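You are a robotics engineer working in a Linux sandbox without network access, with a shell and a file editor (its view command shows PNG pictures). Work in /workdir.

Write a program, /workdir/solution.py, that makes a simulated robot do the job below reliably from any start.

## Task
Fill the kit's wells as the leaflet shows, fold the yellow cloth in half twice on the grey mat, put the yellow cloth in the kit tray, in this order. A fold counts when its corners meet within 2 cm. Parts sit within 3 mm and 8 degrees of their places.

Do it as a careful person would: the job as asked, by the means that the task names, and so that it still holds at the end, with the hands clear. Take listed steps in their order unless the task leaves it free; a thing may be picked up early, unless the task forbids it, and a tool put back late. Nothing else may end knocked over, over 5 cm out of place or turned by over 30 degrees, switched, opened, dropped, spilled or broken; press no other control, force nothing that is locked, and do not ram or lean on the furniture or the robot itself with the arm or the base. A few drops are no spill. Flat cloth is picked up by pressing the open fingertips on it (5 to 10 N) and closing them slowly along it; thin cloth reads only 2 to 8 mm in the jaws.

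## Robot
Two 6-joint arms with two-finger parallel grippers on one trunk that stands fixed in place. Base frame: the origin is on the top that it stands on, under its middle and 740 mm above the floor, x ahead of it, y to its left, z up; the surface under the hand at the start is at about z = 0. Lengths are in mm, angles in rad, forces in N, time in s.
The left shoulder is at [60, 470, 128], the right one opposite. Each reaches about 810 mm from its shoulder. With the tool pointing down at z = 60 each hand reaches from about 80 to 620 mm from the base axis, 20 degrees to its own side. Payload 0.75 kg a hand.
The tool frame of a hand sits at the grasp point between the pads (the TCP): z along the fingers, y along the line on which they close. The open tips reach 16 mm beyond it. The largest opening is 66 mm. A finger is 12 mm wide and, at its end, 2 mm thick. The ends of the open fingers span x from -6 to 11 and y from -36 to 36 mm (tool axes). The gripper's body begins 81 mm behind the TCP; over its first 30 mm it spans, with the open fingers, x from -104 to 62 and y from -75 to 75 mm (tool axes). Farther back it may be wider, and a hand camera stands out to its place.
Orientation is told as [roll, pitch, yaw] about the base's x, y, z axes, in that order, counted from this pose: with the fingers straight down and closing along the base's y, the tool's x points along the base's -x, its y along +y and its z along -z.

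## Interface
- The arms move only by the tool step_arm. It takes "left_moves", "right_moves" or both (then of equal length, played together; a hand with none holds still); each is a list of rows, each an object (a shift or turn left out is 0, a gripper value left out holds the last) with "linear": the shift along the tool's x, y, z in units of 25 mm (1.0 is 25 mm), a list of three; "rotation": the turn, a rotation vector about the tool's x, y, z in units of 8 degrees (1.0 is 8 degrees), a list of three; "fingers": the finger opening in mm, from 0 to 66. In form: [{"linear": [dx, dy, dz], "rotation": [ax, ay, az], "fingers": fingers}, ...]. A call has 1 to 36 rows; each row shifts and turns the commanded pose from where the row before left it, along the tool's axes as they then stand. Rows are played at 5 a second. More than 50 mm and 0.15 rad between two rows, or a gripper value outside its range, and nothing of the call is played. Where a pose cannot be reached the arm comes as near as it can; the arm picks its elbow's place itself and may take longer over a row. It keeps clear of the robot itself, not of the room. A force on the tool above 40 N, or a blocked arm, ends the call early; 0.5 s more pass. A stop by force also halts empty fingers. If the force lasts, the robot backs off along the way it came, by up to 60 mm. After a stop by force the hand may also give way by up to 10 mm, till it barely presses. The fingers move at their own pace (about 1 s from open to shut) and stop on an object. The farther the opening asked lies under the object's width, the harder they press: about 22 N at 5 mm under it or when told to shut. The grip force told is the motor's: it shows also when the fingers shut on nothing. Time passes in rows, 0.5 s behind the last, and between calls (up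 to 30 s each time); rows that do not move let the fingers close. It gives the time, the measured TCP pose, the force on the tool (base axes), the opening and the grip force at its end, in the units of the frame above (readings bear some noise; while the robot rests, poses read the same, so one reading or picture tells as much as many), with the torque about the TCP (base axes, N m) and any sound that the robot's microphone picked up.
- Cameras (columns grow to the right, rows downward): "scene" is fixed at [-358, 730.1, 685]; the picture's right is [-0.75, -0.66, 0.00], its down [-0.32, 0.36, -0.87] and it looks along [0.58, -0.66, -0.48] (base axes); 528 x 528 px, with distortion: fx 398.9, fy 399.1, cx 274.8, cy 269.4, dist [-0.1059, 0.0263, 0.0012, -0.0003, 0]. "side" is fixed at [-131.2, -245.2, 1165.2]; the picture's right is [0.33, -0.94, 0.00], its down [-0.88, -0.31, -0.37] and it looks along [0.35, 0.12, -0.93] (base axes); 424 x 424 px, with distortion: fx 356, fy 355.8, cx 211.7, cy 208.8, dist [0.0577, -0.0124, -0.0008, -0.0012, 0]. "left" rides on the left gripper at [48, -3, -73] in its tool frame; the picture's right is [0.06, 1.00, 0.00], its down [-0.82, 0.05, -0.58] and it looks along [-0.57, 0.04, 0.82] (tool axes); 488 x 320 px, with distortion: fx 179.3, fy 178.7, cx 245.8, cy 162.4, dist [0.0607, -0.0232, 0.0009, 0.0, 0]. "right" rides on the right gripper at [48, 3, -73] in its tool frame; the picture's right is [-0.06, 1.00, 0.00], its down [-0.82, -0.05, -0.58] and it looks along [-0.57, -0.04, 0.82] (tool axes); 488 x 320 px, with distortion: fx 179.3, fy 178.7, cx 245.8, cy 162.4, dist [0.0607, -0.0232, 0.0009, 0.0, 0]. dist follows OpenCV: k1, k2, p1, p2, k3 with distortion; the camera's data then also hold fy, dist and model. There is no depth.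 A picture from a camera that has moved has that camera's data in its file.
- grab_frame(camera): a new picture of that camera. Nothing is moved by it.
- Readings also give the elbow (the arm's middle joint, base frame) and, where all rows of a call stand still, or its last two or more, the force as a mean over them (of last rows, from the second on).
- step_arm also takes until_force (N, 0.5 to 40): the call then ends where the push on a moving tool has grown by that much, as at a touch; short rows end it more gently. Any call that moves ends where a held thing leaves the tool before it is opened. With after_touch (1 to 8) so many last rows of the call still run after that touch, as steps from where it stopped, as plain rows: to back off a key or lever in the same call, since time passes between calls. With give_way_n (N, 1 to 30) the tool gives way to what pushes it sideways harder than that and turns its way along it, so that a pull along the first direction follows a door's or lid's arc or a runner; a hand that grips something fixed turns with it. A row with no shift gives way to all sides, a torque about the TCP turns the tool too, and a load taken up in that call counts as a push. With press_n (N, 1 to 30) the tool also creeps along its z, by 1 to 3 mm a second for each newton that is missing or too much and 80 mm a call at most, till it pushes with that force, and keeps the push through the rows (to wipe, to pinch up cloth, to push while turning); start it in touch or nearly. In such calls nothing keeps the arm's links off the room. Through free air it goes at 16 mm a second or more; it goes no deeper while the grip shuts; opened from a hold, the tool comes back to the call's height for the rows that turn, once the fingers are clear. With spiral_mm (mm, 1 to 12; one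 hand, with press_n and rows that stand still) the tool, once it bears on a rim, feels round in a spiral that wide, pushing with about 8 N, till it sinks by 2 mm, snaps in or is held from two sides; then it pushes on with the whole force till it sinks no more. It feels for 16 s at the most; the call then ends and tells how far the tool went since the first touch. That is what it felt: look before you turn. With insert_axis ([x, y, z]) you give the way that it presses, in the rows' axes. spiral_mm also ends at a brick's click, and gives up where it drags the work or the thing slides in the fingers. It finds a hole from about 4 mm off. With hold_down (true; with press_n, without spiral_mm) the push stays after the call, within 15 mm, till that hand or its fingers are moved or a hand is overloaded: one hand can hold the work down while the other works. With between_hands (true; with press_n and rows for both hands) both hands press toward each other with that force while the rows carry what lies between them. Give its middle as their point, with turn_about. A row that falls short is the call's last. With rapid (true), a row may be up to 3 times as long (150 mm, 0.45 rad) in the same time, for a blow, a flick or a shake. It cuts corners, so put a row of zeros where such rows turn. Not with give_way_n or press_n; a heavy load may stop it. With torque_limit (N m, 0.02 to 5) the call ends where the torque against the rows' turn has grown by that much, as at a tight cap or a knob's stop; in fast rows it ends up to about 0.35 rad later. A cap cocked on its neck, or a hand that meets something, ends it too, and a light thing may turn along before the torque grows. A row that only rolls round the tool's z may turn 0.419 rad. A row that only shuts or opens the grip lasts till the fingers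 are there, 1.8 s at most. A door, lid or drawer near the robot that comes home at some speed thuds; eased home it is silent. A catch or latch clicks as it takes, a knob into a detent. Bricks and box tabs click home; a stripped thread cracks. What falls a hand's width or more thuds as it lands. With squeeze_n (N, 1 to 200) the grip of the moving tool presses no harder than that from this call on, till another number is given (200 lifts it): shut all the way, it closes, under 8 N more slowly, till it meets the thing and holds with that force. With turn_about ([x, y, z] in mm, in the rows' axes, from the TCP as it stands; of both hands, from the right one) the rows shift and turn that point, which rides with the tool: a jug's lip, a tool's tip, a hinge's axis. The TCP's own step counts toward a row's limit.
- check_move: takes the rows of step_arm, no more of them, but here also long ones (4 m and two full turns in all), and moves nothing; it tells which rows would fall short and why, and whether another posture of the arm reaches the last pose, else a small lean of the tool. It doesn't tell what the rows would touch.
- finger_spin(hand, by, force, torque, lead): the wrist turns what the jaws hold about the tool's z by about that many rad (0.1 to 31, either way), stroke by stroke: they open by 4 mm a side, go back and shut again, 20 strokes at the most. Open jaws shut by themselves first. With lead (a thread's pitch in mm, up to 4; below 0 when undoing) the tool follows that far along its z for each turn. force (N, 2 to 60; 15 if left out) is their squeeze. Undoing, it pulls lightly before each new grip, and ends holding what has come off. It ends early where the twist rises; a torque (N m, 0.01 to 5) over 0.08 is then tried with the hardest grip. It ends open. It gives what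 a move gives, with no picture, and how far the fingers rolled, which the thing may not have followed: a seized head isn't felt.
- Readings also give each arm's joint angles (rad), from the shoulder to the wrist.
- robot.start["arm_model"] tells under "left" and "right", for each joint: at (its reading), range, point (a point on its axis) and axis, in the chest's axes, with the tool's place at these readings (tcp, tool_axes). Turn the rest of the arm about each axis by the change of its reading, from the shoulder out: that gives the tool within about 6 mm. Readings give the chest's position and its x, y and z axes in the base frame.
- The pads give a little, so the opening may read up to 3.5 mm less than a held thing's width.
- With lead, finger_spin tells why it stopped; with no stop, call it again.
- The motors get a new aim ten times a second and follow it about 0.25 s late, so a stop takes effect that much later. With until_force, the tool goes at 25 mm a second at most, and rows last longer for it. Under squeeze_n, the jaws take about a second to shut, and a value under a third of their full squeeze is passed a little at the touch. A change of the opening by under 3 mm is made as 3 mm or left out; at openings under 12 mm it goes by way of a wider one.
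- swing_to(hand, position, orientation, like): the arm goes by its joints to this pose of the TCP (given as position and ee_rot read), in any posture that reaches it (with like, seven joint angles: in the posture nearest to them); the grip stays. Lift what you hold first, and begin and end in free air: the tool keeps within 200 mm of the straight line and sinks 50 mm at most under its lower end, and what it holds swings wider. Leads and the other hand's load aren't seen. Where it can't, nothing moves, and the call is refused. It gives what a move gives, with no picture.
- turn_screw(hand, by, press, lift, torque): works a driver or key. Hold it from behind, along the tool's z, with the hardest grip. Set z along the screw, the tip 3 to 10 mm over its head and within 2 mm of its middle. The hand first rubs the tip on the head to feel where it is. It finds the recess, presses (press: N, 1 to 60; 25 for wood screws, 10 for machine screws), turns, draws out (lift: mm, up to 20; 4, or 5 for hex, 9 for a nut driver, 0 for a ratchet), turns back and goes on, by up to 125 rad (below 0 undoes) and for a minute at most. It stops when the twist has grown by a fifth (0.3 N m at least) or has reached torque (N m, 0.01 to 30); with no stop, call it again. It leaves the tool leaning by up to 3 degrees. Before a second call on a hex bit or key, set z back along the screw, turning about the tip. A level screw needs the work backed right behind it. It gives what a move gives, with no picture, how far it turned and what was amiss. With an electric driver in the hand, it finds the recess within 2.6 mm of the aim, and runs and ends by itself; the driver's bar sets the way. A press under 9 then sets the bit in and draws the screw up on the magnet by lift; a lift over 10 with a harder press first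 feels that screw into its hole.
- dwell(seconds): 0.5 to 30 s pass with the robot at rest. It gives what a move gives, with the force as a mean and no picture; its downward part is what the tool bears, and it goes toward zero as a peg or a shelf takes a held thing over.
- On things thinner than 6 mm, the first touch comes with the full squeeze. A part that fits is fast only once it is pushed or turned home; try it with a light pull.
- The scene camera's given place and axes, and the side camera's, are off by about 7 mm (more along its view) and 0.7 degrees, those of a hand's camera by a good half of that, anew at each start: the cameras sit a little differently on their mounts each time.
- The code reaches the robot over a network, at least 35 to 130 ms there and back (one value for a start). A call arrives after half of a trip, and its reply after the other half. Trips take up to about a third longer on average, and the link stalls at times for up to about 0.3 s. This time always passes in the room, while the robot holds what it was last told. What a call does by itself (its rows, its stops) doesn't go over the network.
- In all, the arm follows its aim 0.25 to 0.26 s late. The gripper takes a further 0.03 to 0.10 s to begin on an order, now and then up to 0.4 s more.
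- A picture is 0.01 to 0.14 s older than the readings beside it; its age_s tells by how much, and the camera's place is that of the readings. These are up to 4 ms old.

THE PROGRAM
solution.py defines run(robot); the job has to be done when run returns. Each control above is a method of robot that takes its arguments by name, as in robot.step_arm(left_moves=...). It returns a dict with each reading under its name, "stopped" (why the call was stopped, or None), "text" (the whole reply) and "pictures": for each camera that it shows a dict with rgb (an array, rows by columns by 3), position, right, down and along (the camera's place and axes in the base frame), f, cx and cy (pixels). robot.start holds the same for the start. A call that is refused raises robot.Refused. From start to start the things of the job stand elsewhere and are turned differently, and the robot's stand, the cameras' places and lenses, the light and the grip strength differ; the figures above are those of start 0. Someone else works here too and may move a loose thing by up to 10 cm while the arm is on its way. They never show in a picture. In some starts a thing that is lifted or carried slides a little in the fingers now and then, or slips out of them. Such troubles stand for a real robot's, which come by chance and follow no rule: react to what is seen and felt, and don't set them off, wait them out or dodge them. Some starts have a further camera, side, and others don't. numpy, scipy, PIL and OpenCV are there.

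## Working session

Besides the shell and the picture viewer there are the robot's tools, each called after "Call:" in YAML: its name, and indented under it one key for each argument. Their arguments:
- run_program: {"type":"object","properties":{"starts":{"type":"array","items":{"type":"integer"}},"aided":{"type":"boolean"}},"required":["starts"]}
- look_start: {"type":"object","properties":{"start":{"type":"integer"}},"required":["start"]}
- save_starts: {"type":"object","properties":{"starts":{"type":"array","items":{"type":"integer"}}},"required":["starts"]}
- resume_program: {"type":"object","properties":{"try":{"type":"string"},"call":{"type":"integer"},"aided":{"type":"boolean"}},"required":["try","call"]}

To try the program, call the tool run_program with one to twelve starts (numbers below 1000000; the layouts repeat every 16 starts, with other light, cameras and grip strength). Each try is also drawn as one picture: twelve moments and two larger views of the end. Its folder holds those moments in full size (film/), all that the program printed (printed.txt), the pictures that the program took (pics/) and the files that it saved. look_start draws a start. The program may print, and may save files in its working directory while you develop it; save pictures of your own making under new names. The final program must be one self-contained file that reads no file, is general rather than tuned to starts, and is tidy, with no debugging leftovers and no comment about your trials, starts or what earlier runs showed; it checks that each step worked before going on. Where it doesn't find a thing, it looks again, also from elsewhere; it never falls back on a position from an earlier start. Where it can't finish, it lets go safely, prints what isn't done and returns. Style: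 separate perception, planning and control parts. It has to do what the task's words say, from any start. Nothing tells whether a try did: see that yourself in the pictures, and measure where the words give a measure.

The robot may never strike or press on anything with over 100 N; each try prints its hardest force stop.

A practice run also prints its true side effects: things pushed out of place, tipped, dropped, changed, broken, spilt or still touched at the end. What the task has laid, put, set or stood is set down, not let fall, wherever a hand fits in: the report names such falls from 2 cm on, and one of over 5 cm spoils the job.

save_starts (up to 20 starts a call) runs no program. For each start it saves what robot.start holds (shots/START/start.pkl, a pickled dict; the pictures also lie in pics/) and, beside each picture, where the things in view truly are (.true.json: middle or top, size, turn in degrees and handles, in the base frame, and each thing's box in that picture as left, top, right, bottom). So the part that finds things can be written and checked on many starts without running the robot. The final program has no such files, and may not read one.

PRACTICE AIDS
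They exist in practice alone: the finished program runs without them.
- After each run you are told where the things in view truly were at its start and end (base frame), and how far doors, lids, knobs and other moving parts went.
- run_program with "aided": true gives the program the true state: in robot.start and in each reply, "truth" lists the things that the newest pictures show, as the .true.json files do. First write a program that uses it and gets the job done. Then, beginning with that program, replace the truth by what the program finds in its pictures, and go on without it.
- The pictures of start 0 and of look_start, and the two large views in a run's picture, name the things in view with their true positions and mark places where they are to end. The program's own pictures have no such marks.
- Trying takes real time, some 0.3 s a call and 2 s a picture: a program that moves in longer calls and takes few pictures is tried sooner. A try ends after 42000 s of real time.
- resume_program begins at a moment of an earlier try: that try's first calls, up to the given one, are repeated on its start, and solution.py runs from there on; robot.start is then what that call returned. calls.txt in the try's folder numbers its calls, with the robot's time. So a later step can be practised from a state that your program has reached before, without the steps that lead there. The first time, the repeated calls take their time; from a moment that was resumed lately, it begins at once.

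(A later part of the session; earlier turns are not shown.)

Call:
run_program:
  starts: [56,57,58,59,60,61,62,63,64]
  aided: true

```text
start 56: the program ran to its end; ended at 620 s after 385 calls; force stops 0; side effects: none; picture: runs/025_start56/film.png
truly, at the start (base frame, mm): swab tube middle [286.0, -36.0, 42.0], turned 13.0 degrees; air blower middle [366.0, -389.0, 49.0], turned -4.0 degrees; dust brush middle [224.0, -36.0, 35.0], turned 114.0 degrees; spray bottle middle [278.0, -337.0, 51.0], turned 105.0 degrees; putty jar middle [311.0, -190.0, 23.0], turned 74.0 degrees; yellow cloth middle [176.0, 66.0, 20.0], its own corners [[96.0, 117.0, 1.0], [166.0, 70.0, 1.0], [130.0, 17.0, 16.0], [233.0, 173.0, 1.0]], 26% lying open; grey mat top [222.0, -70.0, 0.0], turned -90.0 degrees; kit tray top [43.0, -220.0, 4.0], turned -90.0 degrees; leaflet middle [476.0, -70.0, 133.0], turned -90.0 degrees; kit tray middle [75.0, -220.0, 15.0], turned -90.0 degrees
truly, at the end (base frame, mm): swab tube middle [177.0, -277.0, 46.0], turned 13.0 degrees; air blower middle [175.0, -229.0, 53.0], turned 57.0 degrees; dust brush middle [175.0, -320.0, 39.0], turned 82.0 degrees; spray bottle middle [177.0, -122.0, 55.0], turned 153.0 degrees; putty jar middle [176.0, -173.0, 27.0], turned 89.0 degrees; yellow cloth middle [150.0, 189.0, 5.0], its own corners [[70.0, 331.0, 6.0], [57.0, 59.0, 4.0], [255.0, 47.0, 1.0], [251.0, 332.0, 10.0]], 63% lying open; grey mat top [222.0, -70.0, 0.0], turned -90.0 degrees; kit tray top [43.0, -220.0, 4.0], turned -90.0 degrees; kit tray middle [75.0, -220.0, 15.0], turned -90.0 degrees; leaflet middle [476.0, -70.0, 133.0], turned -90.0 degrees

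start 57: the program ran to its end; ended at 605 s after 387 calls; force stops 0; side effects: none; picture: runs/025_start57/film.png
truly, at the start (base frame, mm): swab tube middle [353.0, -131.0, 42.0], turned 37.0 degrees; air blower middle [362.0, -301.0, 49.0], turned -117.0 degrees; dust brush middle [324.0, -407.0, 35.0], turned 98.0 degrees; spray bottle middle [355.0, 51.0, 51.0], turned -41.0 degrees; putty jar middle [282.0, -474.0, 23.0], turned -63.0 degrees; yellow cloth middle [197.0, 106.0, 20.0], its own corners [[131.0, 180.0, 4.0], [184.0, 104.0, 1.0], [154.0, 90.0, 33.0], [279.0, 196.0, 1.0]], 25% lying open; grey mat top [272.0, -70.0, 0.0], turned -90.0 degrees; kit tray top [93.0, -220.0, 4.0], turned -90.0 degrees; kit tray middle [125.0, -220.0, 15.0], turned -90.0 degrees; leaflet middle [511.0, -96.0, 133.0], turned -92.0 degrees; scrap tray middle [237.0, 685.0, 12.0], turned -90.0 degrees; leaflet middle [436.0, 860.0, 133.0], turned -90.0 degrees; new charging board middle [107.0, 700.0, 15.0], turned -90.0 degrees; parts board middle [107.0, 700.0, 7.0], turned -90.0 degrees
truly, at the end (base frame, mm): swab tube middle [226.0, -278.0, 46.0], turned 36.0 degrees; air blower middle [225.0, -230.0, 53.0], turned -162.0 degrees; dust brush middle [225.0, -319.0, 39.0], turned 129.0 degrees; spray bottle middle [225.0, -122.0, 55.0], turned -41.0 degrees; putty jar middle [225.0, -174.0, 27.0], turned -3.0 degrees; yellow cloth middle [331.0, 25.0, 8.0], its own corners [[360.0, -65.0, 1.0], [336.0, -54.0, 3.0], [414.0, -22.0, 1.0], [391.0, -33.0, 1.0]], 26% lying open; grey mat top [272.0, -70.0, 0.0], turned -90.0 degrees; kit tray top [93.0, -220.0, 4.0], turned -90.0 degrees; kit tray middle [125.0, -220.0, 15.0], turned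 -90.0 degrees; leaflet middle [511.0, -96.0, 133.0], turned -92.0 degrees

start 58: the program ran to its end; ended at 503 s after 323 calls; force stops 0; side effects: none; picture: runs/025_start58/film.png
truly, at the start (base frame, mm): swab tube middle [300.0, -216.0, 42.0], turned 75.0 degrees; air blower middle [318.0, -405.0, 49.0], turned -74.0 degrees; dust brush middle [353.0, -128.0, 35.0], turned -60.0 degrees; spray bottle middle [329.0, -300.0, 51.0], turned -113.0 degrees; putty jar middle [378.0, -214.0, 23.0], turned -69.0 degrees; yellow cloth middle [139.0, 89.0, 23.0], its own corners [[79.0, 157.0, 14.0], [120.0, 85.0, 1.0], [68.0, 62.0, 7.0], [245.0, 115.0, 1.0]], 23% lying open; grey mat top [272.0, -70.0, 0.0], turned -90.0 degrees; kit tray top [93.0, -220.0, 4.0], turned -90.0 degrees; scrap tray middle [237.0, 685.0, 12.0], turned -90.0 degrees; kit tray middle [125.0, -220.0, 15.0], turned -90.0 degrees; leaflet middle [533.0, -81.0, 133.0], turned -90.0 degrees; leaflet middle [436.0, 860.0, 133.0], turned -90.0 degrees; new charging board middle [107.0, 700.0, 15.0], turned -90.0 degrees
truly, at the end (base frame, mm): swab tube middle [226.0, -278.0, 46.0], turned 75.0 degrees; air blower middle [225.0, -229.0, 53.0], turned -28.0 degrees; dust brush middle [227.0, -318.0, 39.0], turned -75.0 degrees; spray bottle middle [226.0, -121.0, 55.0], turned -83.0 degrees; putty jar middle [227.0, -174.0, 27.0], turned -55.0 degrees; yellow cloth middle [201.0, 9.0, 16.0], its own corners [[120.0, -31.0, 1.0], [146.0, -31.0, 36.0], [191.0, 38.0, 1.0], [170.0, 44.0, 1.0]], 21% lying open; grey mat top [272.0, -70.0, 0.0], turned -90.0 degrees; kit tray top [93.0, -220.0, 4.0], turned -90.0 degrees; kit tray middle [125.0, -220.0, 15.0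], turned -90.0 degrees; leaflet middle [533.0, -81.0, 133.0], turned -90.0 degrees

start 59: the program ran to its end; ended at 507 s after 318 calls; force stops 0; side effects: none; picture: runs/025_start59/film.png
truly, at the start (base frame, mm): swab tube middle [303.0, -67.0, 42.0], turned -129.0 degrees; air blower middle [231.0, -413.0, 49.0], turned 85.0 degrees; dust brush middle [389.0, -97.0, 35.0], turned -158.0 degrees; spray bottle middle [405.0, -331.0, 51.0], turned 56.0 degrees; putty jar middle [335.0, -170.0, 23.0], turned 34.0 degrees; yellow cloth middle [151.0, 38.0, 21.0], its own corners [[81.0, 98.0, 5.0], [137.0, 35.0, 1.0], [122.0, 3.0, 45.0], [184.0, 134.0, 1.0]], 23% lying open; grey mat top [272.0, -70.0, 0.0], turned -90.0 degrees; kit tray top [93.0, -220.0, 4.0], turned -90.0 degrees; leaflet middle [526.0, -70.0, 133.0], turned -90.0 degrees; kit tray middle [125.0, -220.0, 15.0], turned -90.0 degrees
truly, at the end (base frame, mm): swab tube middle [226.0, -277.0, 46.0], turned -144.0 degrees; air blower middle [225.0, -230.0, 53.0], turned 116.0 degrees; dust brush middle [226.0, -320.0, 39.0], turned -159.0 degrees; spray bottle middle [225.0, -122.0, 55.0], turned 101.0 degrees; putty jar middle [225.0, -174.0, 27.0], turned 48.0 degrees; yellow cloth middle [205.0, 24.0, 12.0], its own corners [[131.0, -28.0, 2.0], [148.0, -39.0, 3.0], [139.0, -48.0, 3.0], [170.0, 100.0, 1.0]], 26% lying open; grey mat top [272.0, -70.0, 0.0], turned -90.0 degrees; kit tray top [93.0, -220.0, 4.0], turned -90.0 degrees; kit tray middle [125.0, -220.0, 15.0], turned -90.0 degrees; leaflet middle [526.0, -70.0, 133.0], turned -90.0 degrees

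start 60: the program ran to its end; ended at 613 s after 368 calls; force stops 0; side effects: none; picture: runs/025_start60/film.png
truly, at the start (base frame, mm): swab tube middle [353.0, 23.0, 42.0], turned 160.0 degrees; air blower middle [311.0, -51.0, 49.0], turned -8.0 degrees; dust brush middle [331.0, -145.0, 35.0], turned 135.0 degrees; spray bottle middle [376.0, -217.0, 51.0], turned -71.0 degrees; putty jar middle [376.0, -402.0, 23.0], turned -127.0 degrees; yellow cloth middle [113.0, 116.0, 20.0], its own corners [[45.0, 178.0, 4.0], [105.0, 121.0, 1.0], [67.0, 81.0, 35.0], [168.0, 216.0, 1.0]], 27% lying open; grey mat top [272.0, -70.0, 0.0], turned -90.0 degrees; kit tray top [93.0, -220.0, 4.0], turned -90.0 degrees; leaflet middle [528.0, -72.0, 133.0], turned -91.0 degrees; kit tray middle [125.0, -220.0, 15.0], turned -90.0 degrees
truly, at the end (base frame, mm): swab tube middle [225.0, -278.0, 46.0], turned 143.0 degrees; air blower middle [225.0, -229.0, 53.0], turned -10.0 degrees; dust brush middle [225.0, -320.0, 39.0], turned 117.0 degrees; spray bottle middle [225.0, -122.0, 55.0], turned -43.0 degrees; putty jar middle [227.0, -175.0, 27.0], turned -84.0 degrees; yellow cloth middle [227.0, 178.0, 6.0], its own corners [[365.0, 298.0, 1.0], [320.0, 54.0, 2.0], [87.0, 50.0, 4.0], [163.0, 313.0, 8.0]], 70% lying open; grey mat top [272.0, -70.0, 0.0], turned -90.0 degrees; kit tray top [93.0, -220.0, 4.0], turned -90.0 degrees; kit tray middle [125.0, -220.0, 15.0], turned -90.0 degrees; leaflet middle [528.0, -72.0, 133.0], turned -91.0 degrees

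start 61: the program ran to its end; ended at 604 s after 378 calls; force stops 0; side effects: none; picture: runs/025_start61/film.png
truly, at the start (base frame, mm): swab tube middle [338.0, 3.0, 42.0], turned 64.0 degrees; air blower middle [361.0, -377.0, 49.0], turned -96.0 degrees; dust brush middle [259.0, -16.0, 35.0], turned 178.0 degrees; spray bottle middle [315.0, -234.0, 51.0], turned -35.0 degrees; putty jar middle [324.0, -312.0, 23.0], turned 71.0 degrees; yellow cloth middle [169.0, 60.0, 20.0], its own corners [[102.0, 128.0, 1.0], [162.0, 65.0, 1.0], [119.0, 29.0, 29.0], [228.0, 160.0, 1.0]], 26% lying open; grey mat top [272.0, -70.0, 0.0], turned -90.0 degrees; kit tray top [93.0, -220.0, 4.0], turned -90.0 degrees; leaflet middle [507.0, -87.0, 133.0], turned -94.0 degrees; kit tray middle [125.0, -220.0, 15.0], turned -90.0 degrees
truly, at the end (base frame, mm): swab tube middle [225.0, -278.0, 46.0], turned 51.0 degrees; air blower middle [226.0, -230.0, 53.0], turned -81.0 degrees; dust brush middle [225.0, -320.0, 39.0], turned 151.0 degrees; spray bottle middle [226.0, -122.0, 55.0], turned -20.0 degrees; putty jar middle [227.0, -174.0, 27.0], turned 99.0 degrees; yellow cloth middle [308.0, 182.0, 6.0], its own corners [[161.0, 116.0, 3.0], [269.0, 270.0, 1.0], [262.0, 302.0, 1.0], [317.0, 40.0, 13.0]], 47% lying open; grey mat top [272.0, -70.0, 0.0], turned -90.0 degrees; kit tray top [93.0, -220.0, 4.0], turned -90.0 degrees; kit tray middle [125.0, -220.0, 15.0], turned -90.0 degrees; leaflet middle [507.0, -87.0, 133.0], turned -94.0 degrees

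start 62: the program ran to its end; ended at 498 s after 329 calls; force stops 0; side effects: none; picture: runs/025_start62/film.png
truly, at the start (base frame, mm): swab tube middle [343.0, -132.0, 42.0], turned 14.0 degrees; air blower middle [367.0, -382.0, 49.0], turned 29.0 degrees; dust brush middle [375.0, -299.0, 35.0], turned 90.0 degrees; spray bottle middle [348.0, -453.0, 51.0], turned 174.0 degrees; putty jar middle [326.0, -239.0, 23.0], turned -9.0 degrees; yellow cloth middle [129.0, 65.0, 21.0], its own corners [[45.0, 128.0, 8.0], [110.0, 61.0, 1.0], [87.0, 5.0, 12.0], [231.0, 154.0, 1.0]], 30% lying open; grey mat top [272.0, -70.0, 0.0], turned -90.0 degrees; kit tray top [93.0, -220.0, 4.0], turned -90.0 degrees; kit tray middle [125.0, -220.0, 15.0], turned -90.0 degrees; scrap tray middle [237.0, 685.0, 12.0], turned -90.0 degrees; leaflet middle [436.0, 860.0, 133.0], turned -90.0 degrees; new charging board middle [107.0, 700.0, 15.0], turned -90.0 degrees; parts board middle [107.0, 700.0, 7.0], turned -90.0 degrees
truly, at the end (base frame, mm): swab tube middle [225.0, -278.0, 46.0], turned 14.0 degrees; air blower middle [225.0, -230.0, 53.0], turned 73.0 degrees; dust brush middle [225.0, -320.0, 39.0], turned 104.0 degrees; spray bottle middle [226.0, -121.0, 55.0], turned -127.0 degrees; putty jar middle [227.0, -175.0, 27.0], turned 5.0 degrees; yellow cloth middle [105.0, -222.0, 20.0], its own corners [[28.0, -265.0, 13.0], [46.0, -267.0, 8.0], [128.0, -269.0, 11.0], [126.0, -145.0, 5.0]], 24% lying open; grey mat top [272.0, -70.0, 0.0], turned -90.0 degrees; kit tray top [93.0, -220.0, 4.0], turned -90.0 degrees; kit tray middle [125.0, -220.0, 15.0], turned -90.0 degrees; scrap tray middle [237.0, 685.0, 12.0], turned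 -90.0 degrees; new charging board middle [107.0, 700.0, 15.0], turned -90.0 degrees; parts board middle [107.0, 700.0, 7.0], turned -90.0 degrees

start 63: the program ran to its end; ended at 513 s after 337 calls; force stops 0; side effects: none; picture: runs/025_start63/film.png
truly, at the start (base frame, mm): swab tube middle [346.0, -3.0, 42.0], turned 165.0 degrees; air blower middle [340.0, -234.0, 49.0], turned 127.0 degrees; dust brush middle [308.0, -105.0, 35.0], turned -108.0 degrees; spray bottle middle [312.0, -342.0, 51.0], turned -37.0 degrees; putty jar middle [285.0, -454.0, 23.0], turned 85.0 degrees; yellow cloth middle [165.0, 88.0, 22.0], its own corners [[72.0, 122.0, 11.0], [151.0, 91.0, 1.0], [164.0, 44.0, 38.0], [205.0, 194.0, 1.0]], 26% lying open; grey mat top [272.0, -70.0, 0.0], turned -90.0 degrees; kit tray top [93.0, -220.0, 4.0], turned -90.0 degrees; kit tray middle [125.0, -220.0, 15.0], turned -90.0 degrees; leaflet middle [532.0, -119.0, 133.0], turned -90.0 degrees; scrap tray middle [237.0, 685.0, 12.0], turned -90.0 degrees; leaflet middle [436.0, 860.0, 133.0], turned -90.0 degrees
truly, at the end (base frame, mm): swab tube middle [226.0, -276.0, 46.0], turned 149.0 degrees; air blower middle [225.0, -230.0, 53.0], turned 141.0 degrees; dust brush middle [225.0, -320.0, 39.0], turned -123.0 degrees; spray bottle middle [225.0, -121.0, 55.0], turned 8.0 degrees; putty jar middle [225.0, -175.0, 27.0], turned 145.0 degrees; yellow cloth middle [204.0, 14.0, 16.0], its own corners [[130.0, 37.0, 1.0], [136.0, -19.0, 49.0], [137.0, -4.0, 3.0], [150.0, -2.0, 1.0]], 18% lying open; grey mat top [272.0, -70.0, 0.0], turned -90.0 degrees; kit tray top [93.0, -220.0, 4.0], turned -90.0 degrees; kit tray middle [125.0, -220.0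, 15.0], turned -90.0 degrees; leaflet middle [532.0, -119.0, 133.0], turned -90.0 degrees

start 64: the program ran to its end; ended at 632 s after 388 calls; force stops 0; side effects: none; picture: runs/025_start64/film.png
truly, at the start (base frame, mm): swab tube middle [387.0, -113.0, 42.0], turned -172.0 degrees; air blower middle [360.0, -43.0, 49.0], turned 151.0 degrees; dust brush middle [282.0, -16.0, 35.0], turned 162.0 degrees; spray bottle middle [383.0, -176.0, 51.0], turned 110.0 degrees; putty jar middle [234.0, -447.0, 23.0], turned 171.0 degrees; yellow cloth middle [123.0, 81.0, 19.0], its own corners [[64.0, 159.0, 2.0], [108.0, 85.0, 1.0], [104.0, -70.0, 18.0], [218.0, 158.0, 1.0]], 34% lying open; grey mat top [272.0, -70.0, 0.0], turned -90.0 degrees; kit tray top [93.0, -220.0, 4.0], turned -90.0 degrees; kit tray middle [125.0, -220.0, 15.0], turned -90.0 degrees; scrap tray middle [237.0, 685.0, 12.0], turned -90.0 degrees; leaflet middle [526.0, -70.0, 133.0], turned -90.0 degrees; leaflet middle [436.0, 860.0, 133.0], turned -90.0 degrees; new charging board middle [107.0, 700.0, 15.0], turned -90.0 degrees; parts board middle [107.0, 700.0, 7.0], turned -90.0 degrees
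truly, at the end (base frame, mm): swab tube middle [225.0, -277.0, 46.0], turned -156.0 degrees; air blower middle [225.0, -230.0, 53.0], turned 152.0 degrees; dust brush middle [225.0, -319.0, 39.0], turned 133.0 degrees; spray bottle middle [227.0, -121.0, 55.0], turned 126.0 degrees; putty jar middle [225.0, -175.0, 27.0], turned -144.0 degrees; yellow cloth middle [345.0, 207.0, 10.0], its own corners [[209.0, 141.0, 1.0], [358.0, 306.0, 1.0], [315.0, 316.0, 1.0], [369.0, 64.0, 19.0]], 40% lying open; grey mat top [272.0, -70.0, 0.0], turned -90.0 degrees; kit tray top [93.0, -220.0, 4.0], turned -90.0 degrees; kit tray middle [125.0, -220.0, 15.0], turned -90.0 degrees; leaflet middle [526.0, -70.0, 133.0], turned -90.0 degrees
```

```bash
cd /workdir; for s in 56 57 58 59 60; do echo "== $s"; grep -v -E "touch|bare|landed|pinched" runs/025_start$s/log.txt | cut -c1-210; done
```

```text
== 56
[27 24s] agreeing [329, 2110]
[111 146s] press2 8 square [200. 195.   0.]
[119 153s] LOOK heap 4 [[95, 117, 1], [165, 70, 1], [129, 17, 16], [232, 174, 1]] [66, 84, 107, 123, 148, 188] 0.26 63.0 | seen 23 [210, 182, 62, 181] 24 59 MB 312
[119 153s] DRAG left [230.1 169.9   0. ] [355. 325.   0.] c3@4 m0.83
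[128 172s] open hang [[-79, 45, 1], [-53, -110, 7], [54, -64, 7], [158, 144, 23]] [[157, 139, 35], [60, -525, 214]] [2.3, 66.0]
[140 186s] LOOK open 4 [[121, 240, 1], [147, 84, 6], [254, 131, 7], [347, 334, 1]] [116, 158, 173, 224, 245, 320] 0.57 34.0 | seen 55 [179, 272, 290, 171] 12 28 MB 317
[140 186s] SPREAD -1 False -46 ('right', 'left') [(array([334.3,  93.7]), 'c2@89 m0.47'), (array([389.2, 323.6]), 'c3@43 m0.41')]
[154 217s] open hang [[95, 86, 25], [106, -126, 101], [121, -110, 237], [134, 131, 289]] [[124, 95, 298], [130, -115, 290]] [2.1, 2.1]
[167 241s] LOOK open 4 [[309, 284, 1], [224, 84, 1], [138, 86, 1], [73, 342, 15]] [86, 217, 243, 261, 264, 300] 0.75 31.0 | seen 72 [167, 267, 323, 310] 21 22 MB 324
[167 241s] SPREAD -1 False -64 ('left', 'right') [(array([ 68.1, 347.5]), 'c3@7 m0.37'), (array([88.3, 59.2]), 'c2@56 m0.40')]
[180 271s] open hang [[139, 68, 58], [73, -149, 140], [128, -111, 292], [123, 136, 311]] [[123, 121, 301], [126, -134, 296]] [1.6, 2.8]
[192 291s] LOOK open 4 [[313, 276, 1], [203, 36, 3], [90, 76, 1], [86, 337, 5]] [120, 234, 261, 264, 299, 324] 0.76 31.0 | seen 72 [179, 286, 274, 299] 12 11 MB 327
[192 291s] SPREAD -1 False -40 ('right', 'left') [(array([211.,   6.]), 'c1@31 m0.39'), (array([321.2, 272. ]), 'c0@9 m0.77')]
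[206 321s] open hang [[120, 131, 282], [121, -129, 282], [121, -156, 85], [116, 127, 78]] [[123, 118, 299], [124, -137, 299]] [3.0, 2.3]
[219 345s] LOOK open 4 [[113, 336, 3], [106, 62, 3], [290, 35, 1], [283, 323, 3]] [171, 186, 274, 288, 315, 350] 0.77 26.0 | seen 73 [214, 288, 240, 300] 6 13 MB 333
[219 345s] SLIDE left [295.  321.3   0. ] [-10.   20.7   0. ] c3@12 m0.38
[226 356s] slid [(array([223.3, 307.4,   2.1]), array([ 3.2, -5.8,  3.7]))]
[235 365s] LOOK open 4 [[102, 343, 3], [114, 70, 3], [301, 55, 1], [269, 343, 1]] [167, 188, 273, 290, 314, 350] 0.76 26.0 | seen 73 [213, 293, 238, 298] 4 11 MB 334
[235 365s] SPREAD -1 False -61 ('left', 'right') [(array([ 58.7, 334. ]), 'c0@45 m0.46'), (array([95. , 41.8]), 'c1@34 m0.68')]
[249 394s] open hang [[130, 148, 293], [115, -117, 308], [136, -154, 71], [128, 133, 58]] [[124, 118, 299], [121, -135, 295]] [2.3, 1.8]
[262 415s] LOOK open 4 [[107, 344, 2], [95, 72, 5], [296, 39, 1], [294, 327, 2]] [188, 204, 272, 288, 323, 359] 0.78 28.0 | seen 75 [229, 290, 235, 299] 2 11 MB 341
[262 415s] SLIDE left [306.3 326.9   0. ] [-21.3  15.1   0. ] c3@12 m0.35
[269 430s] slid [(array([222. , 313.2,   2.2]), array([ 6.4, -3.6,  3.6]))]
[278 443s] LOOK open 4 [[89, 345, 2], [99, 74, 5], [302, 58, 1], [284, 349, 10]] [195, 204, 271, 292, 331, 358] 0.78 28.0 | seen 75 [230, 294, 230, 298] 1 11 MB 342
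[278 443s] SPREAD -1 False -70 ('left', 'right') [(array([ 68.2, 340.1]), 'c0@22 m0.68'), (array([88.3, 46.9]), 'c1@29 m0.81')]
[292 476s] open hang [[127, 148, 314], [123, -132, 304], [130, -110, 71], [144, 169, 130]] [[125, 127, 298], [121, -143, 297]] [3.5, 2.5]
[305 497s] LOOK open 4 [[84, 341, 8], [102, 55, 3], [302, 90, 1], [218, 368, 7]] [137, 203, 287, 290, 333, 333] 0.69 28.0 | seen 66 [236, 287, 173, 305] 13 11 MB 348
[305 497s] SLIDE left [298.5  89.8   0. ] [-13.5 -41.8   0. ] c2@3 m0.73
[312 509s] slid [(array([220. ,  64.2,   1.9]), array([-0.4,  8.9,  7.6]))]
[321 518s] LOOK open 4 [[91, 327, 9], [89, 40, 2], [289, 44, 1], [252, 334, 9]] [161, 200, 287, 292, 336, 346] 0.71 29.0 | seen 68 [230, 293, 187, 300] 7 8 MB 349
[321 518s] SLIDE left [257.3 331.2   0. ] [27.7 10.8  0. ] c3@5 m0.48
[328 530s] slid [(array([223. , 301.7,   2. ]), array([-8.5,  0.2, 12.3]))]
[337 538s] LOOK open 4 [[90, 333, 8], [91, 48, 3], [297, 46, 1], [268, 334, 1]] [178, 206, 285, 289, 336, 354] 0.78 25.0 | seen 74 [236, 297, 218, 294] 5 15 MB 351
[337 538s] DRAG left [294.3  46.7   0. ] [355.   5.   0.] c2@3 m0.58
[346 559s] open hang [[-45, 71, 9], [-17, -212, 3], [180, -193, 29], [171, 58, 9]] [[162, -194, 34], [54, -528, 202]] [2.3, 66.0]
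[358 573s] LOOK open 4 [[155, 266, 9], [183, -17, 3], [364, 8, 5], [372, 252, 9]] [183, 218, 244, 285, 329, 333] 0.73 30.0 | seen 70 [218, 262, 240, 295] 6 20 MB 354
[358 573s] SPREAD -1 True -41 ('left', 'right') [(array([133.6, 257.3]), 'c0@23 m0.50'), (array([156.7, -32.4]), 'c1@30 m0.73')]
[372 601s] open hang [[125, 138, 311], [123, -145, 308], [110, -142, 89], [133, 139, 104]] [[125, 120, 299], [122, -139, 299]] [2.8, 2.8]
[385 620s] LOOK open 4 [[68, 331, 6], [56, 59, 4], [254, 48, 1], [249, 333, 10]] [181, 198, 272, 285, 335, 339] 0.63 31.0 | seen 60 [196, 289, 181, 294] 4 11 MB 362
[385 620s] time up
[385 620s] real 2921
== 57
[27 26s] agreeing [381, 2427]
[117 165s] press2 13 square [230. 165.   0.]
[125 173s] LOOK heap 4 [[127, 182, 4], [180, 106, 1], [150, 92, 33], [275, 198, 1]] [46, 93, 97, 132, 149, 167] 0.25 59.0 | seen 22 [184, 111, 158, 162] 11 60 MB 313
[125 173s] DRAG left [273.5 194.6   0. ] [385. 295.   0.] c3@4 m0.91
[134 188s] open hang [[-91, 101, 1], [-48, -57, 7], [181, -117, 1], [165, 145, 25]] [[162, 139, 35], [25, -496, 217]] [2.6, 66.1]
[145 202s] LOOK open 4 [[139, 266, 1], [182, 108, 7], [411, 47, 1], [404, 327, 1]] [164, 237, 271, 280, 312, 349] 0.72 43.0 | seen 69 [270, 301, 290, 167] 15 19 MB 318
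[145 202s] SLIDE left [409.6  49.8   0. ] [-94.6 -31.8   0. ] c2@3 m0.73
[152 217s] slid [(array([259.3,  53.6,   1.7]), array([ 6.1, -5.5,  5.7]))]
[161 230s] LOOK open 4 [[138, 266, 2], [175, 109, 1], [307, 0, 1], [420, 269, 2]] [161, 172, 282, 292, 293, 316] 0.66 43.0 | seen 62 [209, 337, 303, 149] 49 17 MB 319
[161 230s] SPREAD 1 True -47 ('right', 'left') [(array([305. ,   1.3]), 'c2@3 m0.77'), (array([419. , 267.3]), 'c3@2 m0.70')]
[174 262s] open hang [[-209, 140, 53], [-197, -130, 58], [-173, -139, 278], [-174, 139, 278]] [[-174, 129, 300], [-171, -127, 296]] [2.3, 2.3]
[189 289s] LOOK open 4 [[83, 306, 1], [100, 12, 7], [366, 29, 1], [319, 310, 1]] [236, 266, 284, 295, 369, 395] 0.9 23.0 | seen 86 [265, 290, 263, 295] 1 2 MB 328
[189 289s] FLAT
[189 289s] FOLD [265.  80.   0.] -29 {'right': array([   0.,    0., -100.]), 'left': array([   0.,    0., -100.])}
[203 318s] fold1 pinch [[99, 308, 1], [115, 12, 7], [361, 26, 1], [305, 309, 1]] [[231, 289, 2], [243, 36, 1]] [4.6, 2.9]
[206 322s] fold1 hang [[87, 233, 17], [86, -60, 13], [103, -65, 12], [90, 225, 17]] [[98, 204, 148], [98, -47, 144]] [2.3, 2.9]
[210 326s] fold1 land [[132, 232, 3], [135, -63, 14], [137, -69, 4], [133, 226, 2]] [[266, 206, 7], [264, -45, 8]] [2.3, 2.9]
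[222 344s] LOOK fold1 4 [[132, 232, 3], [134, -63, 14], [137, -69, 4], [133, 226, 1]] [6, 12, 289, 295, 295, 301] 0.52 14.0 | seen 48 [146, 292, 148, 301] 2 3 MB 332
[222 344s] RESULT1 [6, 12]
[222 344s] FOLD [205.  85.   0.] -63 {'right': array([   0.,    0., -100.]), 'left': array([-36.,  -0., -93.])}
[222 344s] press2 13 hands 2
[222 344s] FOLD [205.  85.   0.] -63 {'right': array([   0.,    0., -100.]), 'left': array([-36.,  -0., -93.])}
[236 372s] STOP stopped in row 3 (right hand): the held thing left the tool; the commanded pose is now the measured one
[239 379s] fold2 pinch [[136, 218, 4], [130, -41, 12], [140, -61, 5], [141, 220, 2]] [[259, 77, 5], [148, 77, 2]] [3.8, 4.9]
[242 383s] fold2 hang [[135, -46, 14], [131, -89, 26], [181, -24, 1], [178, -20, 1]] [[258, -81, 146], [151, -83, 144]] [3.5, 2.3]
[247 390s] fold2 land [[139, -40, 1], [124, -26, 11], [182, -22, 1], [183, -14, 4]] [[259, 85, 9], [151, 86, 10]] [4.3, 2.6]
[259 413s] LOOK fold2 4 [[146, -31, 1], [134, -14, 6], [183, -25, 1], [183, -15, 1]] [10, 21, 37, 40, 49, 50] 0.28 25.0 | seen 26 [161, 157, 145, 154] 4 13 MB 342
[259 413s] RESULT2 hands 2 [10, 21, 37, 40, 49, 50] [[-16, -10, 1], [21, -4, 1], [22, 6, 1], [-27, 7, 6]] flat 50
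[259 413s] DRAG left [274.2 124.4   0. ] [385. 295.   0.] c3@166 m0.83
[268 428s] open hang [[72, -1, 1], [68, 21, 7], [118, -13, 3], [117, -13, 1]] [[160, 137, 33], [24, -497, 208]] [2.6, 65.5]
[279 442s] LOOK open 4 [[302, 138, 1], [290, 152, 5], [347, 128, 3], [347, 127, 1]] [2, 19, 46, 46, 62, 62] 0.28 27.0 | seen 26 [177, 147, 130, 175] 11 25 MB 342
[279 442s] DRAG left [256.4 276.    0. ] [ 75. 295.   0.] c1@129 m0.88
[288 458s] open hang [[-81, 14, 1], [-170, 52, 1], [-35, 22, 3], [-36, 21, 1]] [[-163, 130, 33], [24, -498, 209]] [2.9, 65.5]
[300 472s] LOOK open 4 [[147, 180, 1], [93, 202, 4], [194, 186, 3], [193, 186, 1]] [2, 46, 47, 58, 101, 102] 0.3 28.0 | seen 27 [172, 159, 151, 150] 13 23 MB 345
[300 472s] DRAG left [193.9 188.1   0. ] [385.  25.   0.] c2@2 m0.71
[309 493s] open hang [[123, -183, 1], [108, -201, 5], [164, -153, 24], [162, -150, 18]] [[163, -147, 35], [24, -498, 208]] [4.1, 65.5]
[322 509s] LOOK open 4 [[340, -9, 1], [315, -18, 4], [380, 6, 1], [374, 22, 1]] [17, 27, 43, 47, 70, 72] 0.3 30.0 | seen 27 [137, 189, 162, 133] 16 32 MB 350
[322 509s] DRAG left [292.9 165.9   0. ] [385. 355.   0.] c3@165 m0.42
[331 526s] open hang [[147, 40, 1], [137, 53, 6], [214, 57, 4], [192, 57, 1]] [[155, 196, 30], [24, -498, 208]] [2.3, 65.5]
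[344 543s] LOOK open 4 [[381, 202, 1], [372, 210, 9], [452, 221, 2], [426, 220, 1]] [14, 26, 48, 55, 74, 81] 0.29 31.0 | seen 27 [152, 174, 162, 144] 20 28 MB 354
[344 543s] DRAG left [260.2 299.2   0. ] [ 75. 325.   0.] c1@143 m0.37
[353 558s] open hang [[-109, 66, 1], [-133, 73, 4], [-33, 78, 2], [-55, 76, 1]] [[-163, 161, 33], [24, -498, 208]] [3.5, 65.5]
[364 571s] LOOK open 4 [[131, 227, 1], [126, 227, 7], [208, 241, 1], [182, 241, 1]] [8, 26, 53, 58, 78, 83] 0.25 44.0 | seen 23 [187, 118, 129, 139] 21 36 MB 360
[364 571s] DRAG left [129.8 228.2   0. ] [335. -25.   0.] c0@2 m0.70
[371 584s] STOP stopped in row 5 (left hand): the held thing left the tool; the commanded pose is now the measured one
[374 589s] open hang [[128, -231, 1], [119, -209, 29], [181, -189, 6], [161, -198, 25]] [[111, -197, 32], [24, -498, 208]] [3.2, 65.5]
[387 605s] LOOK open 4 [[355, -63, 1], [331, -52, 3], [409, -21, 1], [386, -32, 1]] [25, 26, 45, 59, 69, 84] 0.26 34.0 | seen 24 [121, 167, 173, 139] 5 21 MB 362
[387 605s] time up
[387 605s] real 3120
== 58
[27 24s] agreeing [372, 2127]
[112 143s] press2 8 square [250. 165.   0.]
[120 151s] LOOK heap 4 [[82, 158, 14], [122, 85, 1], [70, 63, 7], [247, 115, 1]] [57, 84, 96, 129, 172, 185] 0.23 64.0 | seen 19 [182, 169, 52, 139] 46 29 MB 312
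[120 151s] DRAG left [200.  142.6   0. ] [405. 325.   0.] c3@55 m0.57
[130 173s] open hang [[-40, 162, 2], [-90, 23, 7], [95, -45, 11], [211, 196, 1]] [[165, 170, 36], [5, -496, 217]] [2.2, 66.0]
[143 189s] LOOK open 4 [[212, 329, 1], [160, 187, 7], [346, 119, 10], [452, 369, 1]] [151, 199, 244, 250, 272, 344] 0.62 30.0 | seen 59 [236, 292, 278, 153] 26 6 MB 317
[143 189s] SPREAD -1 False -45 ('right', 'left') [(array([384. , 104.4]), 'c2@40 m0.91'), (array([450.1, 368.6]), 'c3@2 m0.76')]
[158 222s] open hang [[113, 87, 52], [202, -118, 109], [124, -136, 293], [133, 130, 281]] [[123, 105, 300], [125, -127, 296]] [2.2, 4.3]
[172 247s] LOOK open 4 [[366, 254, 1], [295, 25, 1], [149, 25, 21], [179, 302, 6]] [147, 194, 239, 279, 300, 316] 0.59 31.0 | seen 55 [138, 253, 240, 303] 13 18 MB 323
[172 247s] SPREAD -1 False -34 ('right', 'left') [(array([301.9,  30.7]), 'c1@9 m0.18'), (array([363.6, 252.7]), 'c0@3 m0.92')]
[185 272s] open hang [[132, 112, 283], [143, -108, 274], [192, -142, 89], [123, 86, 49]] [[126, 100, 299], [126, -119, 287]] [2.3, 2.5]
[199 297s] LOOK open 4 [[168, 280, 3], [185, 44, 2], [323, -28, 21], [362, 251, 1]] [156, 197, 237, 272, 282, 345] 0.65 39.0 | seen 61 [180, 273, 214, 283] 7 12 MB 331
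[199 297s] SPREAD 1 True -42 ('right', 'left') [(array([314.9, -17.8]), 'c2@13 m0.31'), (array([360.7, 248.9]), 'c3@3 m0.67')]
[213 328s] open hang [[-189, 142, 51], [-193, -145, 61], [-170, -139, 274], [-171, 142, 281]] [[-174, 127, 301], [-172, -123, 296]] [2.3, 2.9]
[219 343s] SHORT ['row 6 (row 6: the arm is stretched; short by 7.0 mm and 0.0 rad)']
[229 358s] LOOK open 4 [[100, 288, 1], [138, -5, 9], [385, 22, 1], [337, 305, 2]] [238, 249, 287, 295, 368, 390] 0.87 29.0 | seen 83 [255, 283, 264, 297] 4 5 MB 334
[229 358s] FLAT
[229 358s] FOLD [265.  80.   0.] -31 {'right': array([   0.,    0., -100.]), 'left': array([   0.,    0., -100.])}
[243 386s] fold1 pinch [[115, 290, 1], [153, -4, 9], [383, 27, 1], [316, 307, 2]] [[247, 278, 2], [276, 31, 2]] [2.3, 3.5]
[246 391s] fold1 hang [[58, 229, 18], [78, -62, 18], [95, -66, 15], [74, 224, 14]] [[94, 203, 146], [97, -43, 147]] [2.2, 2.2]
[250 395s] fold1 land [[131, 231, 3], [135, -64, 12], [141, -71, 1], [134, 227, 1]] [[265, 203, 6], [266, -44, 7]] [2.2, 2.2]
[262 413s] LOOK fold1 4 [[131, 230, 3], [136, -64, 12], [142, -71, 1], [133, 227, 1]] [4, 14, 291, 294, 298, 301] 0.52 14.0 | seen 48 [146, 291, 150, 300] 2 4 MB 339
[262 413s] RESULT1 [4, 14]
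[262 413s] press2 8 hands 1
[262 413s] FOLD [205.  85.   0.] -7 {'right': array([   0.,    0., -100.])}
[274 432s] fold2 pinch [[136, 214, 4], [138, -52, 13], [143, -60, 1], [136, 212, 2]] [[297, 406, 213], [204, 74, 3]] [66.0, 8.8]
[276 436s] fold2 hang [[139, -57, 15], [151, -91, 15], [154, -83, 6], [143, -64, 10]] [[297, 406, 213], [205, -84, 149]] [66.0, 4.6]
[280 442s] fold2 land [[130, -26, 1], [149, -39, 16], [151, -40, 7], [139, -34, 1]] [[297, 406, 213], [209, 85, 12]] [66.0, 4.7]
[292 458s] LOOK fold2 4 [[132, -19, 1], [151, -29, 16], [154, -32, 7], [140, -26, 1]] [10, 11, 16, 19, 26, 26] 0.27 28.0 | seen 24 [163, 139, 146, 149] 5 9 MB 345
[292 458s] RESULT2 hands 1 [10, 11, 16, 19, 26, 26] [[-12, 8, 1], [-4, 1, 1], [10, -6, 7], [7, -3, 16]] flat 26
[305 478s] stow2 pinch [[133, -23, 1], [153, -32, 16], [155, -35, 7], [142, -30, 1]] [[295, 406, 212], [200, 96, 6]] [66.0, 8.8]
[307 482s] stow2 hang [[133, -84, 12], [156, -91, 23], [192, 38, 1], [172, 43, 1]] [[294, 407, 212], [209, -82, 149]] [66.0, 7.9]
[311 488s] stow2 land [[122, -31, 1], [148, -32, 36], [193, 38, 1], [172, 44, 1]] [[294, 407, 212], [203, 74, 7]] [66.0, 7.9]
[323 502s] LOOK stow2 4 [[122, -31, 1], [148, -31, 36], [193, 38, 1], [172, 44, 1]] [22, 44, 86, 90, 90, 99] 0.21 62.0 | seen 19 [146, 123, 132, 144] 11 15 MB 349
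[323 502s] RESULT3 v2 tray False [22, 44, 86, 90, 90, 99] [[-37, -36, 1], [34, 33, 1], [13, 39, 1], [-11, -36, 36]] flat 99
[323 502s] real 2407
== 59
[27 25s] agreeing [351, 2296]
[111 147s] press2 13 square [250. 165.   0.]
[119 155s] LOOK heap 4 [[83, 98, 5], [139, 34, 1], [123, 2, 45], [186, 133, 1]] [56, 84, 109, 110, 111, 151] 0.23 61.0 | seen 21 [151, 73, 169, 210] 35 42 MB 312
[119 155s] DRAG left [187.3 129.4   0. ] [405. 325.   0.] c3@4 m0.72
[128 177s] open hang [[-80, 93, 1], [-79, -88, 7], [148, 41, 2], [165, 178, 16]] [[164, 167, 33], [6, -498, 218]] [2.0, 66.0]
[140 191s] LOOK open 4 [[170, 258, 1], [171, 77, 7], [397, 206, 2], [401, 351, 1]] [145, 181, 234, 249, 261, 358] 0.68 33.0 | seen 64 [312, 210, 283, 196] 21 18 MB 317
[140 191s] SLIDE left [172.7  78.8   0. ] [  74.9 -118.3    0. ] c1@3 m0.83
[147 203s] slid [(array([257.5,  29.1,   2.4]), array([-5.1,  8.3,  8.3]))]
[156 213s] LOOK open 4 [[122, 205, 1], [274, -39, 7], [397, 187, 2], [374, 350, 7]] [165, 258, 276, 288, 290, 402] 0.88 29.0 | seen 84 [303, 211, 294, 308] 19 19 MB 320
[156 213s] SPREAD -1 True -39 ('left', 'right') [(array([125.4, 204.6]), 'c0@3 m0.89'), (array([274.3, -38.7]), 'c1@1 m0.85')]
[169 243s] open hang [[118, 133, 282], [119, -141, 278], [137, -156, 53], [119, 122, 52]] [[124, 121, 300], [123, -140, 298]] [2.2, 2.9]
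[182 264s] LOOK open 4 [[148, 303, 1], [130, 11, 1], [355, 5, 1], [359, 293, 1]] [211, 225, 288, 292, 363, 363] 0.83 21.0 | seen 80 [251, 293, 245, 292] 3 8 MB 325
[182 264s] SPREAD 1 True -43 ('right', 'left') [(array([353.6,   7.8]), 'c2@3 m0.72'), (array([358.4, 290.8]), 'c3@2 m0.83')]
[196 298s] open hang [[-179, 156, 47], [-161, -136, 48], [-180, -134, 273], [-173, 143, 280]] [[-174, 133, 301], [-173, -126, 291]] [2.2, 2.9]
[211 323s] LOOK open 4 [[135, 315, 1], [117, 20, 1], [352, 25, 2], [394, 294, 1]] [235, 260, 272, 295, 363, 389] 0.85 18.0 | seen 82 [250, 292, 251, 296] 3 3 MB 331
[211 323s] FLAT
[211 323s] FOLD [265.  80.   0.] -32 {'right': array([   0.,    0., -100.]), 'left': array([   0.,    0., -100.])}
[226 359s] fold1 pinch [[128, 315, 1], [128, 19, 1], [337, 23, 1], [384, 300, 1]] [[276, 293, 3], [261, 41, 2]] [2.5, 2.6]
[229 364s] fold1 hang [[95, 222, 3], [103, -74, 21], [102, -58, 14], [97, 233, 34]] [[98, 206, 151], [97, -48, 147]] [2.5, 2.5]
[233 368s] fold1 land [[114, 218, 1], [137, -78, 3], [141, -61, 1], [152, 233, 1]] [[266, 206, 6], [265, -46, 7]] [2.5, 2.3]
[245 385s] LOOK fold1 4 [[114, 218, 1], [137, -78, 3], [141, -61, 1], [152, 233, 1]] [18, 41, 281, 294, 297, 311] 0.54 16.0 | seen 51 [139, 298, 167, 311] 6 15 MB 336
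[245 385s] RESULT1 [18, 41]
[245 385s] press2 13 hands 1
[245 385s] FOLD [205.  85.   0.] -7 {'right': array([   0.,    0., -100.])}
[255 409s] MISSED
[266 424s] LOOK fold2 4 [[112, 209, 1], [138, -73, 3], [140, -61, 1], [151, 230, 1]] [12, 43, 272, 283, 291, 303] 0.52 16.0 | seen 49 [137, 291, 167, 300] 6 18 MB 339
[266 424s] press2 15 hands 1
[266 424s] FOLD [205.  85.   0.] -7 {'right': array([   0.,    0., -100.])}
[276 442s] MISSED
[287 457s] LOOK fold2 4 [[110, 207, 1], [136, -71, 2], [139, -61, 1], [152, 231, 1]] [10, 48, 270, 279, 292, 302] 0.52 16.0 | seen 49 [139, 294, 164, 299] 6 19 MB 343
[287 457s] press2 20 hands 1
[287 457s] FOLD [205.  85.   0.] -7 {'right': array([   0.,    0., -100.])}
[299 482s] fold2 pinch [[116, 199, 1], [142, -62, 4], [139, -56, 2], [152, 229, 1]] [[294, 407, 214], [198, 74, 2]] [65.8, 4.2]
[301 486s] fold2 hang [[162, -82, 1], [161, -76, 3], [139, -57, 2], [178, 95, 1]] [[294, 407, 214], [201, -85, 143]] [65.8, 2.3]
[305 491s] fold2 land [[131, -39, 2], [149, -50, 4], [138, -51, 3], [175, 96, 2]] [[294, 407, 214], [206, 85, 10]] [65.8, 2.3]
[308 495s] SHORT ['row 6 (row 6: the arm is stretched; short by 7.0 mm and 0.0 rad)']
[318 507s] LOOK fold2 4 [[132, -29, 2], [149, -40, 3], [140, -49, 3], [172, 99, 1]] [13, 20, 22, 134, 141, 151] 0.26 42.0 | seen 24 [190, 96, 130, 212] 32 21 MB 347
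[318 507s] RESULT2 hands 1 [13, 20, 22, 134, 141, 151] [[24, 104, 1], [-16, -24, 2], [1, -35, 3], [-8, -44, 3]] flat 151
[318 507s] real 2375
== 60
[27 24s] agreeing [326, 1533]
[36 53s] again swab tube [379.4  13.5   0. ]
[132 183s] press2 8 square [245. 165.   0.]
[140 191s] LOOK heap 4 [[78, 180, 4], [136, 121, 1], [97, 82, 35], [202, 214, 1]] [65, 83, 104, 114, 129, 172] 0.27 59.0 | seen 24 [202, 81, 154, 196] 26 60 MB 316
[140 191s] DRAG left [167.1 209.8   0. ] [400. 355.   0.] c3@35 m0.88
[150 212s] open hang [[-60, 161, 1], [-83, -19, 9], [57, 39, 8], [202, 205, 19]] [[162, 198, 36], [13, -500, 218]] [2.7, 65.9]
[161 226s] LOOK open 4 [[186, 327, 1], [163, 147, 9], [302, 204, 8], [427, 380, 1]] [150, 169, 182, 216, 247, 352] 0.64 31.0 | seen 62 [190, 309, 334, 190] 17 19 MB 321
[161 226s] SPREAD -1 False -50 ('right', 'left') [(array([317.6, 124.8]), 'c2@81 m0.20'), (array([427.2, 351.7]), 'c3@28 m0.11')]
[175 253s] LOOK open 4 [[186, 327, 1], [163, 147, 9], [302, 204, 8], [427, 380, 1]] [150, 169, 182, 216, 247, 352] 0.64 31.0 | seen 62 [191, 308, 332, 191] 17 18 MB 325
[175 253s] SPREAD -1 False -49 ('right', 'left') [(array([317., 125.]), 'c2@81 m0.20'), (array([426.8, 352.1]), 'c3@28 m0.12')]
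[189 280s] LOOK open 4 [[186, 327, 1], [163, 147, 9], [302, 204, 8], [427, 380, 1]] [150, 169, 182, 216, 247, 352] 0.64 31.0 | seen 62 [191, 309, 332, 191] 17 18 MB 330
[189 280s] SPREAD -1 False -46 ('right', 'left') [(array([316.8, 124.6]), 'c2@81 m0.20'), (array([392.7, 379.7]), 'c3@34 m0.68')]
[189 280s] SPREAD -1 False -49 ('right', 'left') [(array([316.8, 124.6]), 'c2@81 m0.20'), (array([426.9, 352. ]), 'c3@28 m0.17')]
[203 309s] LOOK open 4 [[186, 327, 1], [163, 147, 9], [302, 204, 8], [427, 380, 1]] [150, 169, 182, 216, 247, 352] 0.64 31.0 | seen 62 [190, 308, 333, 190] 16 18 MB 336
[203 309s] SPREAD -1 False -53 ('right', 'left') [(array([317.6, 124.9]), 'c2@81 m0.20'), (array([391.4, 379.8]), 'c3@36 m0.66')]
[203 309s] SPREAD -1 False -49 ('right', 'left') [(array([317.6, 124.9]), 'c2@81 m0.20'), (array([427.2, 351.1]), 'c3@29 m0.14')]
[217 340s] LOOK open 4 [[186, 327, 1], [163, 147, 9], [302, 204, 8], [427, 380, 1]] [150, 169, 182, 216, 247, 352] 0.64 31.0 | seen 62 [192, 306, 329, 191] 16 18 MB 337
[217 340s] SPREAD -1 False -46 ('right', 'left') [(array([317.4, 124.2]), 'c2@81 m0.21'), (array([391.7, 379.7]), 'c3@35 m0.60')]
[217 340s] SPREAD -1 False -48 ('right', 'left') [(array([317.4, 124.2]), 'c2@81 m0.21'), (array([424.4, 353.4]), 'c3@27 m0.06')]
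[217 340s] SPREAD -1 False -70 ('left', 'right') [(array([325.3, 378.8]), 'c3@102 m0.02'), (array([127.5, 148. ]), 'c1@35 m0.89')]
[231 374s] LOOK open 4 [[186, 327, 1], [163, 147, 9], [302, 204, 8], [427, 380, 1]] [150, 169, 182, 216, 247, 352] 0.64 31.0 | seen 62 [192, 308, 334, 190] 16 18 MB 341
[231 374s] SPREAD -1 False -48 ('right', 'left') [(array([319.6, 124.6]), 'c2@81 m0.19'), (array([454.6, 328.1]), 'c3@59 m0.18')]
[231 374s] SPREAD -1 False -68 ('left', 'right') [(array([324.1, 377.7]), 'c3@103 m0.02'), (array([128.8, 147.6]), 'c1@34 m0.85')]
[231 374s] DRAG left [128.8 147.6   0. ] [90. 25.  0.] c1@34 m0.85
[240 394s] open hang [[-173, 104, 1], [-135, -158, 25], [-28, -103, 8], [118, 113, 4]] [[-157, -149, 35], [15, -502, 219]] [2.0, 65.9]
[253 409s] LOOK open 4 [[72, 269, 1], [107, 29, 1], [217, 62, 8], [363, 278, 4]] [115, 243, 253, 261, 292, 358] 0.79 26.0 | seen 76 [179, 326, 326, 262] 15 22 MB 342
[253 409s] SLIDE left [ 40.  268.9   0. ] [  41.  -133.9    0. ] c0@32 m0.84
[260 422s] slid [(array([112.6,  72.4,   2.2]), array([-3.3,  7.2,  6.5]))]
[269 431s] LOOK open 4 [[78, 102, 2], [115, -7, 2], [232, 44, 9], [309, 271, 2]] [114, 129, 165, 239, 286, 339] 0.6 33.0 | seen 57 [329, 130, 274, 198] 29 67 MB 345
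[269 431s] SLIDE left [ 46.1 102.    0. ] [ 73.9 -94.    0. ] c0@32 m0.81
[276 442s] slid [(array([178. , -27.9,   3. ]), array([-4.7,  8.7,  5.3]))]
[285 451s] LOOK open 4 [[131, -13, 3], [222, -94, 1], [302, -5, 9], [228, 222, 2]] [120, 121, 171, 238, 254, 316] 0.58 31.0 | seen 55 [194, 316, 139, 261] 25 56 MB 348
[285 451s] SPREAD -1 False -40 ('right', 'left') [(array([355., -17.]), 'c2@55 m0.29'), (array([193.6, 219.8]), 'c3@35 m0.83')]
[298 479s] open hang [[167, 124, 53], [101, -116, 44], [130, -127, 326], [165, 139, 286]] [[126, 110, 298], [129, -128, 296]] [2.1, 1.1]
[312 501s] LOOK open 4 [[402, 289, 1], [349, 46, 2], [116, 50, 4], [201, 311, 8]] [203, 233, 248, 274, 303, 373] 0.7 29.0 | seen 67 [243, 265, 193, 288] 15 19 MB 353
[312 501s] SPREAD -1 False -36 ('right', 'left') [(array([340.1,  46.8]), 'c1@8 m0.67'), (array([366.6, 286.9]), 'c0@35 m0.92')]
[326 529s] LOOK open 4 [[402, 289, 1], [349, 46, 2], [116, 50, 4], [201, 311, 8]] [203, 233, 248, 274, 303, 373] 0.7 29.0 | seen 66 [242, 263, 193, 290] 16 19 MB 356
[326 529s] SPREAD -1 False -36 ('right', 'left') [(array([340.3,  47.1]), 'c1@8 m0.71'), (array([366.2, 287.5]), 'c0@36 m0.89')]
[340 557s] LOOK open 4 [[402, 289, 1], [349, 46, 2], [116, 50, 4], [201, 311, 8]] [203, 233, 248, 274, 303, 373] 0.7 29.0 | seen 67 [244, 265, 192, 289] 15 19 MB 360
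[340 557s] SPREAD -1 False -36 ('right', 'left') [(array([341.3,  45.7]), 'c1@7 m0.72'), (array([365.6, 287.9]), 'c0@36 m0.88')]
[354 585s] LOOK open 4 [[402, 289, 1], [349, 46, 2], [116, 50, 4], [201, 311, 8]] [203, 233, 248, 274, 303, 373] 0.7 29.0 | seen 66 [243, 264, 192, 289] 15 20 MB 363
[354 585s] SPREAD -1 False -36 ('right', 'left') [(array([339.5,  46.9]), 'c1@9 m0.72'), (array([365.6, 288. ]), 'c0@36 m0.93')]
[368 613s] LOOK open 4 [[402, 289, 1], [349, 46, 2], [116, 50, 4], [201, 311, 8]] [203, 233, 248, 274, 303, 373] 0.7 29.0 | seen 67 [242, 264, 193, 289] 15 19 MB 367
[368 613s] time up
[368 613s] real 2052
```

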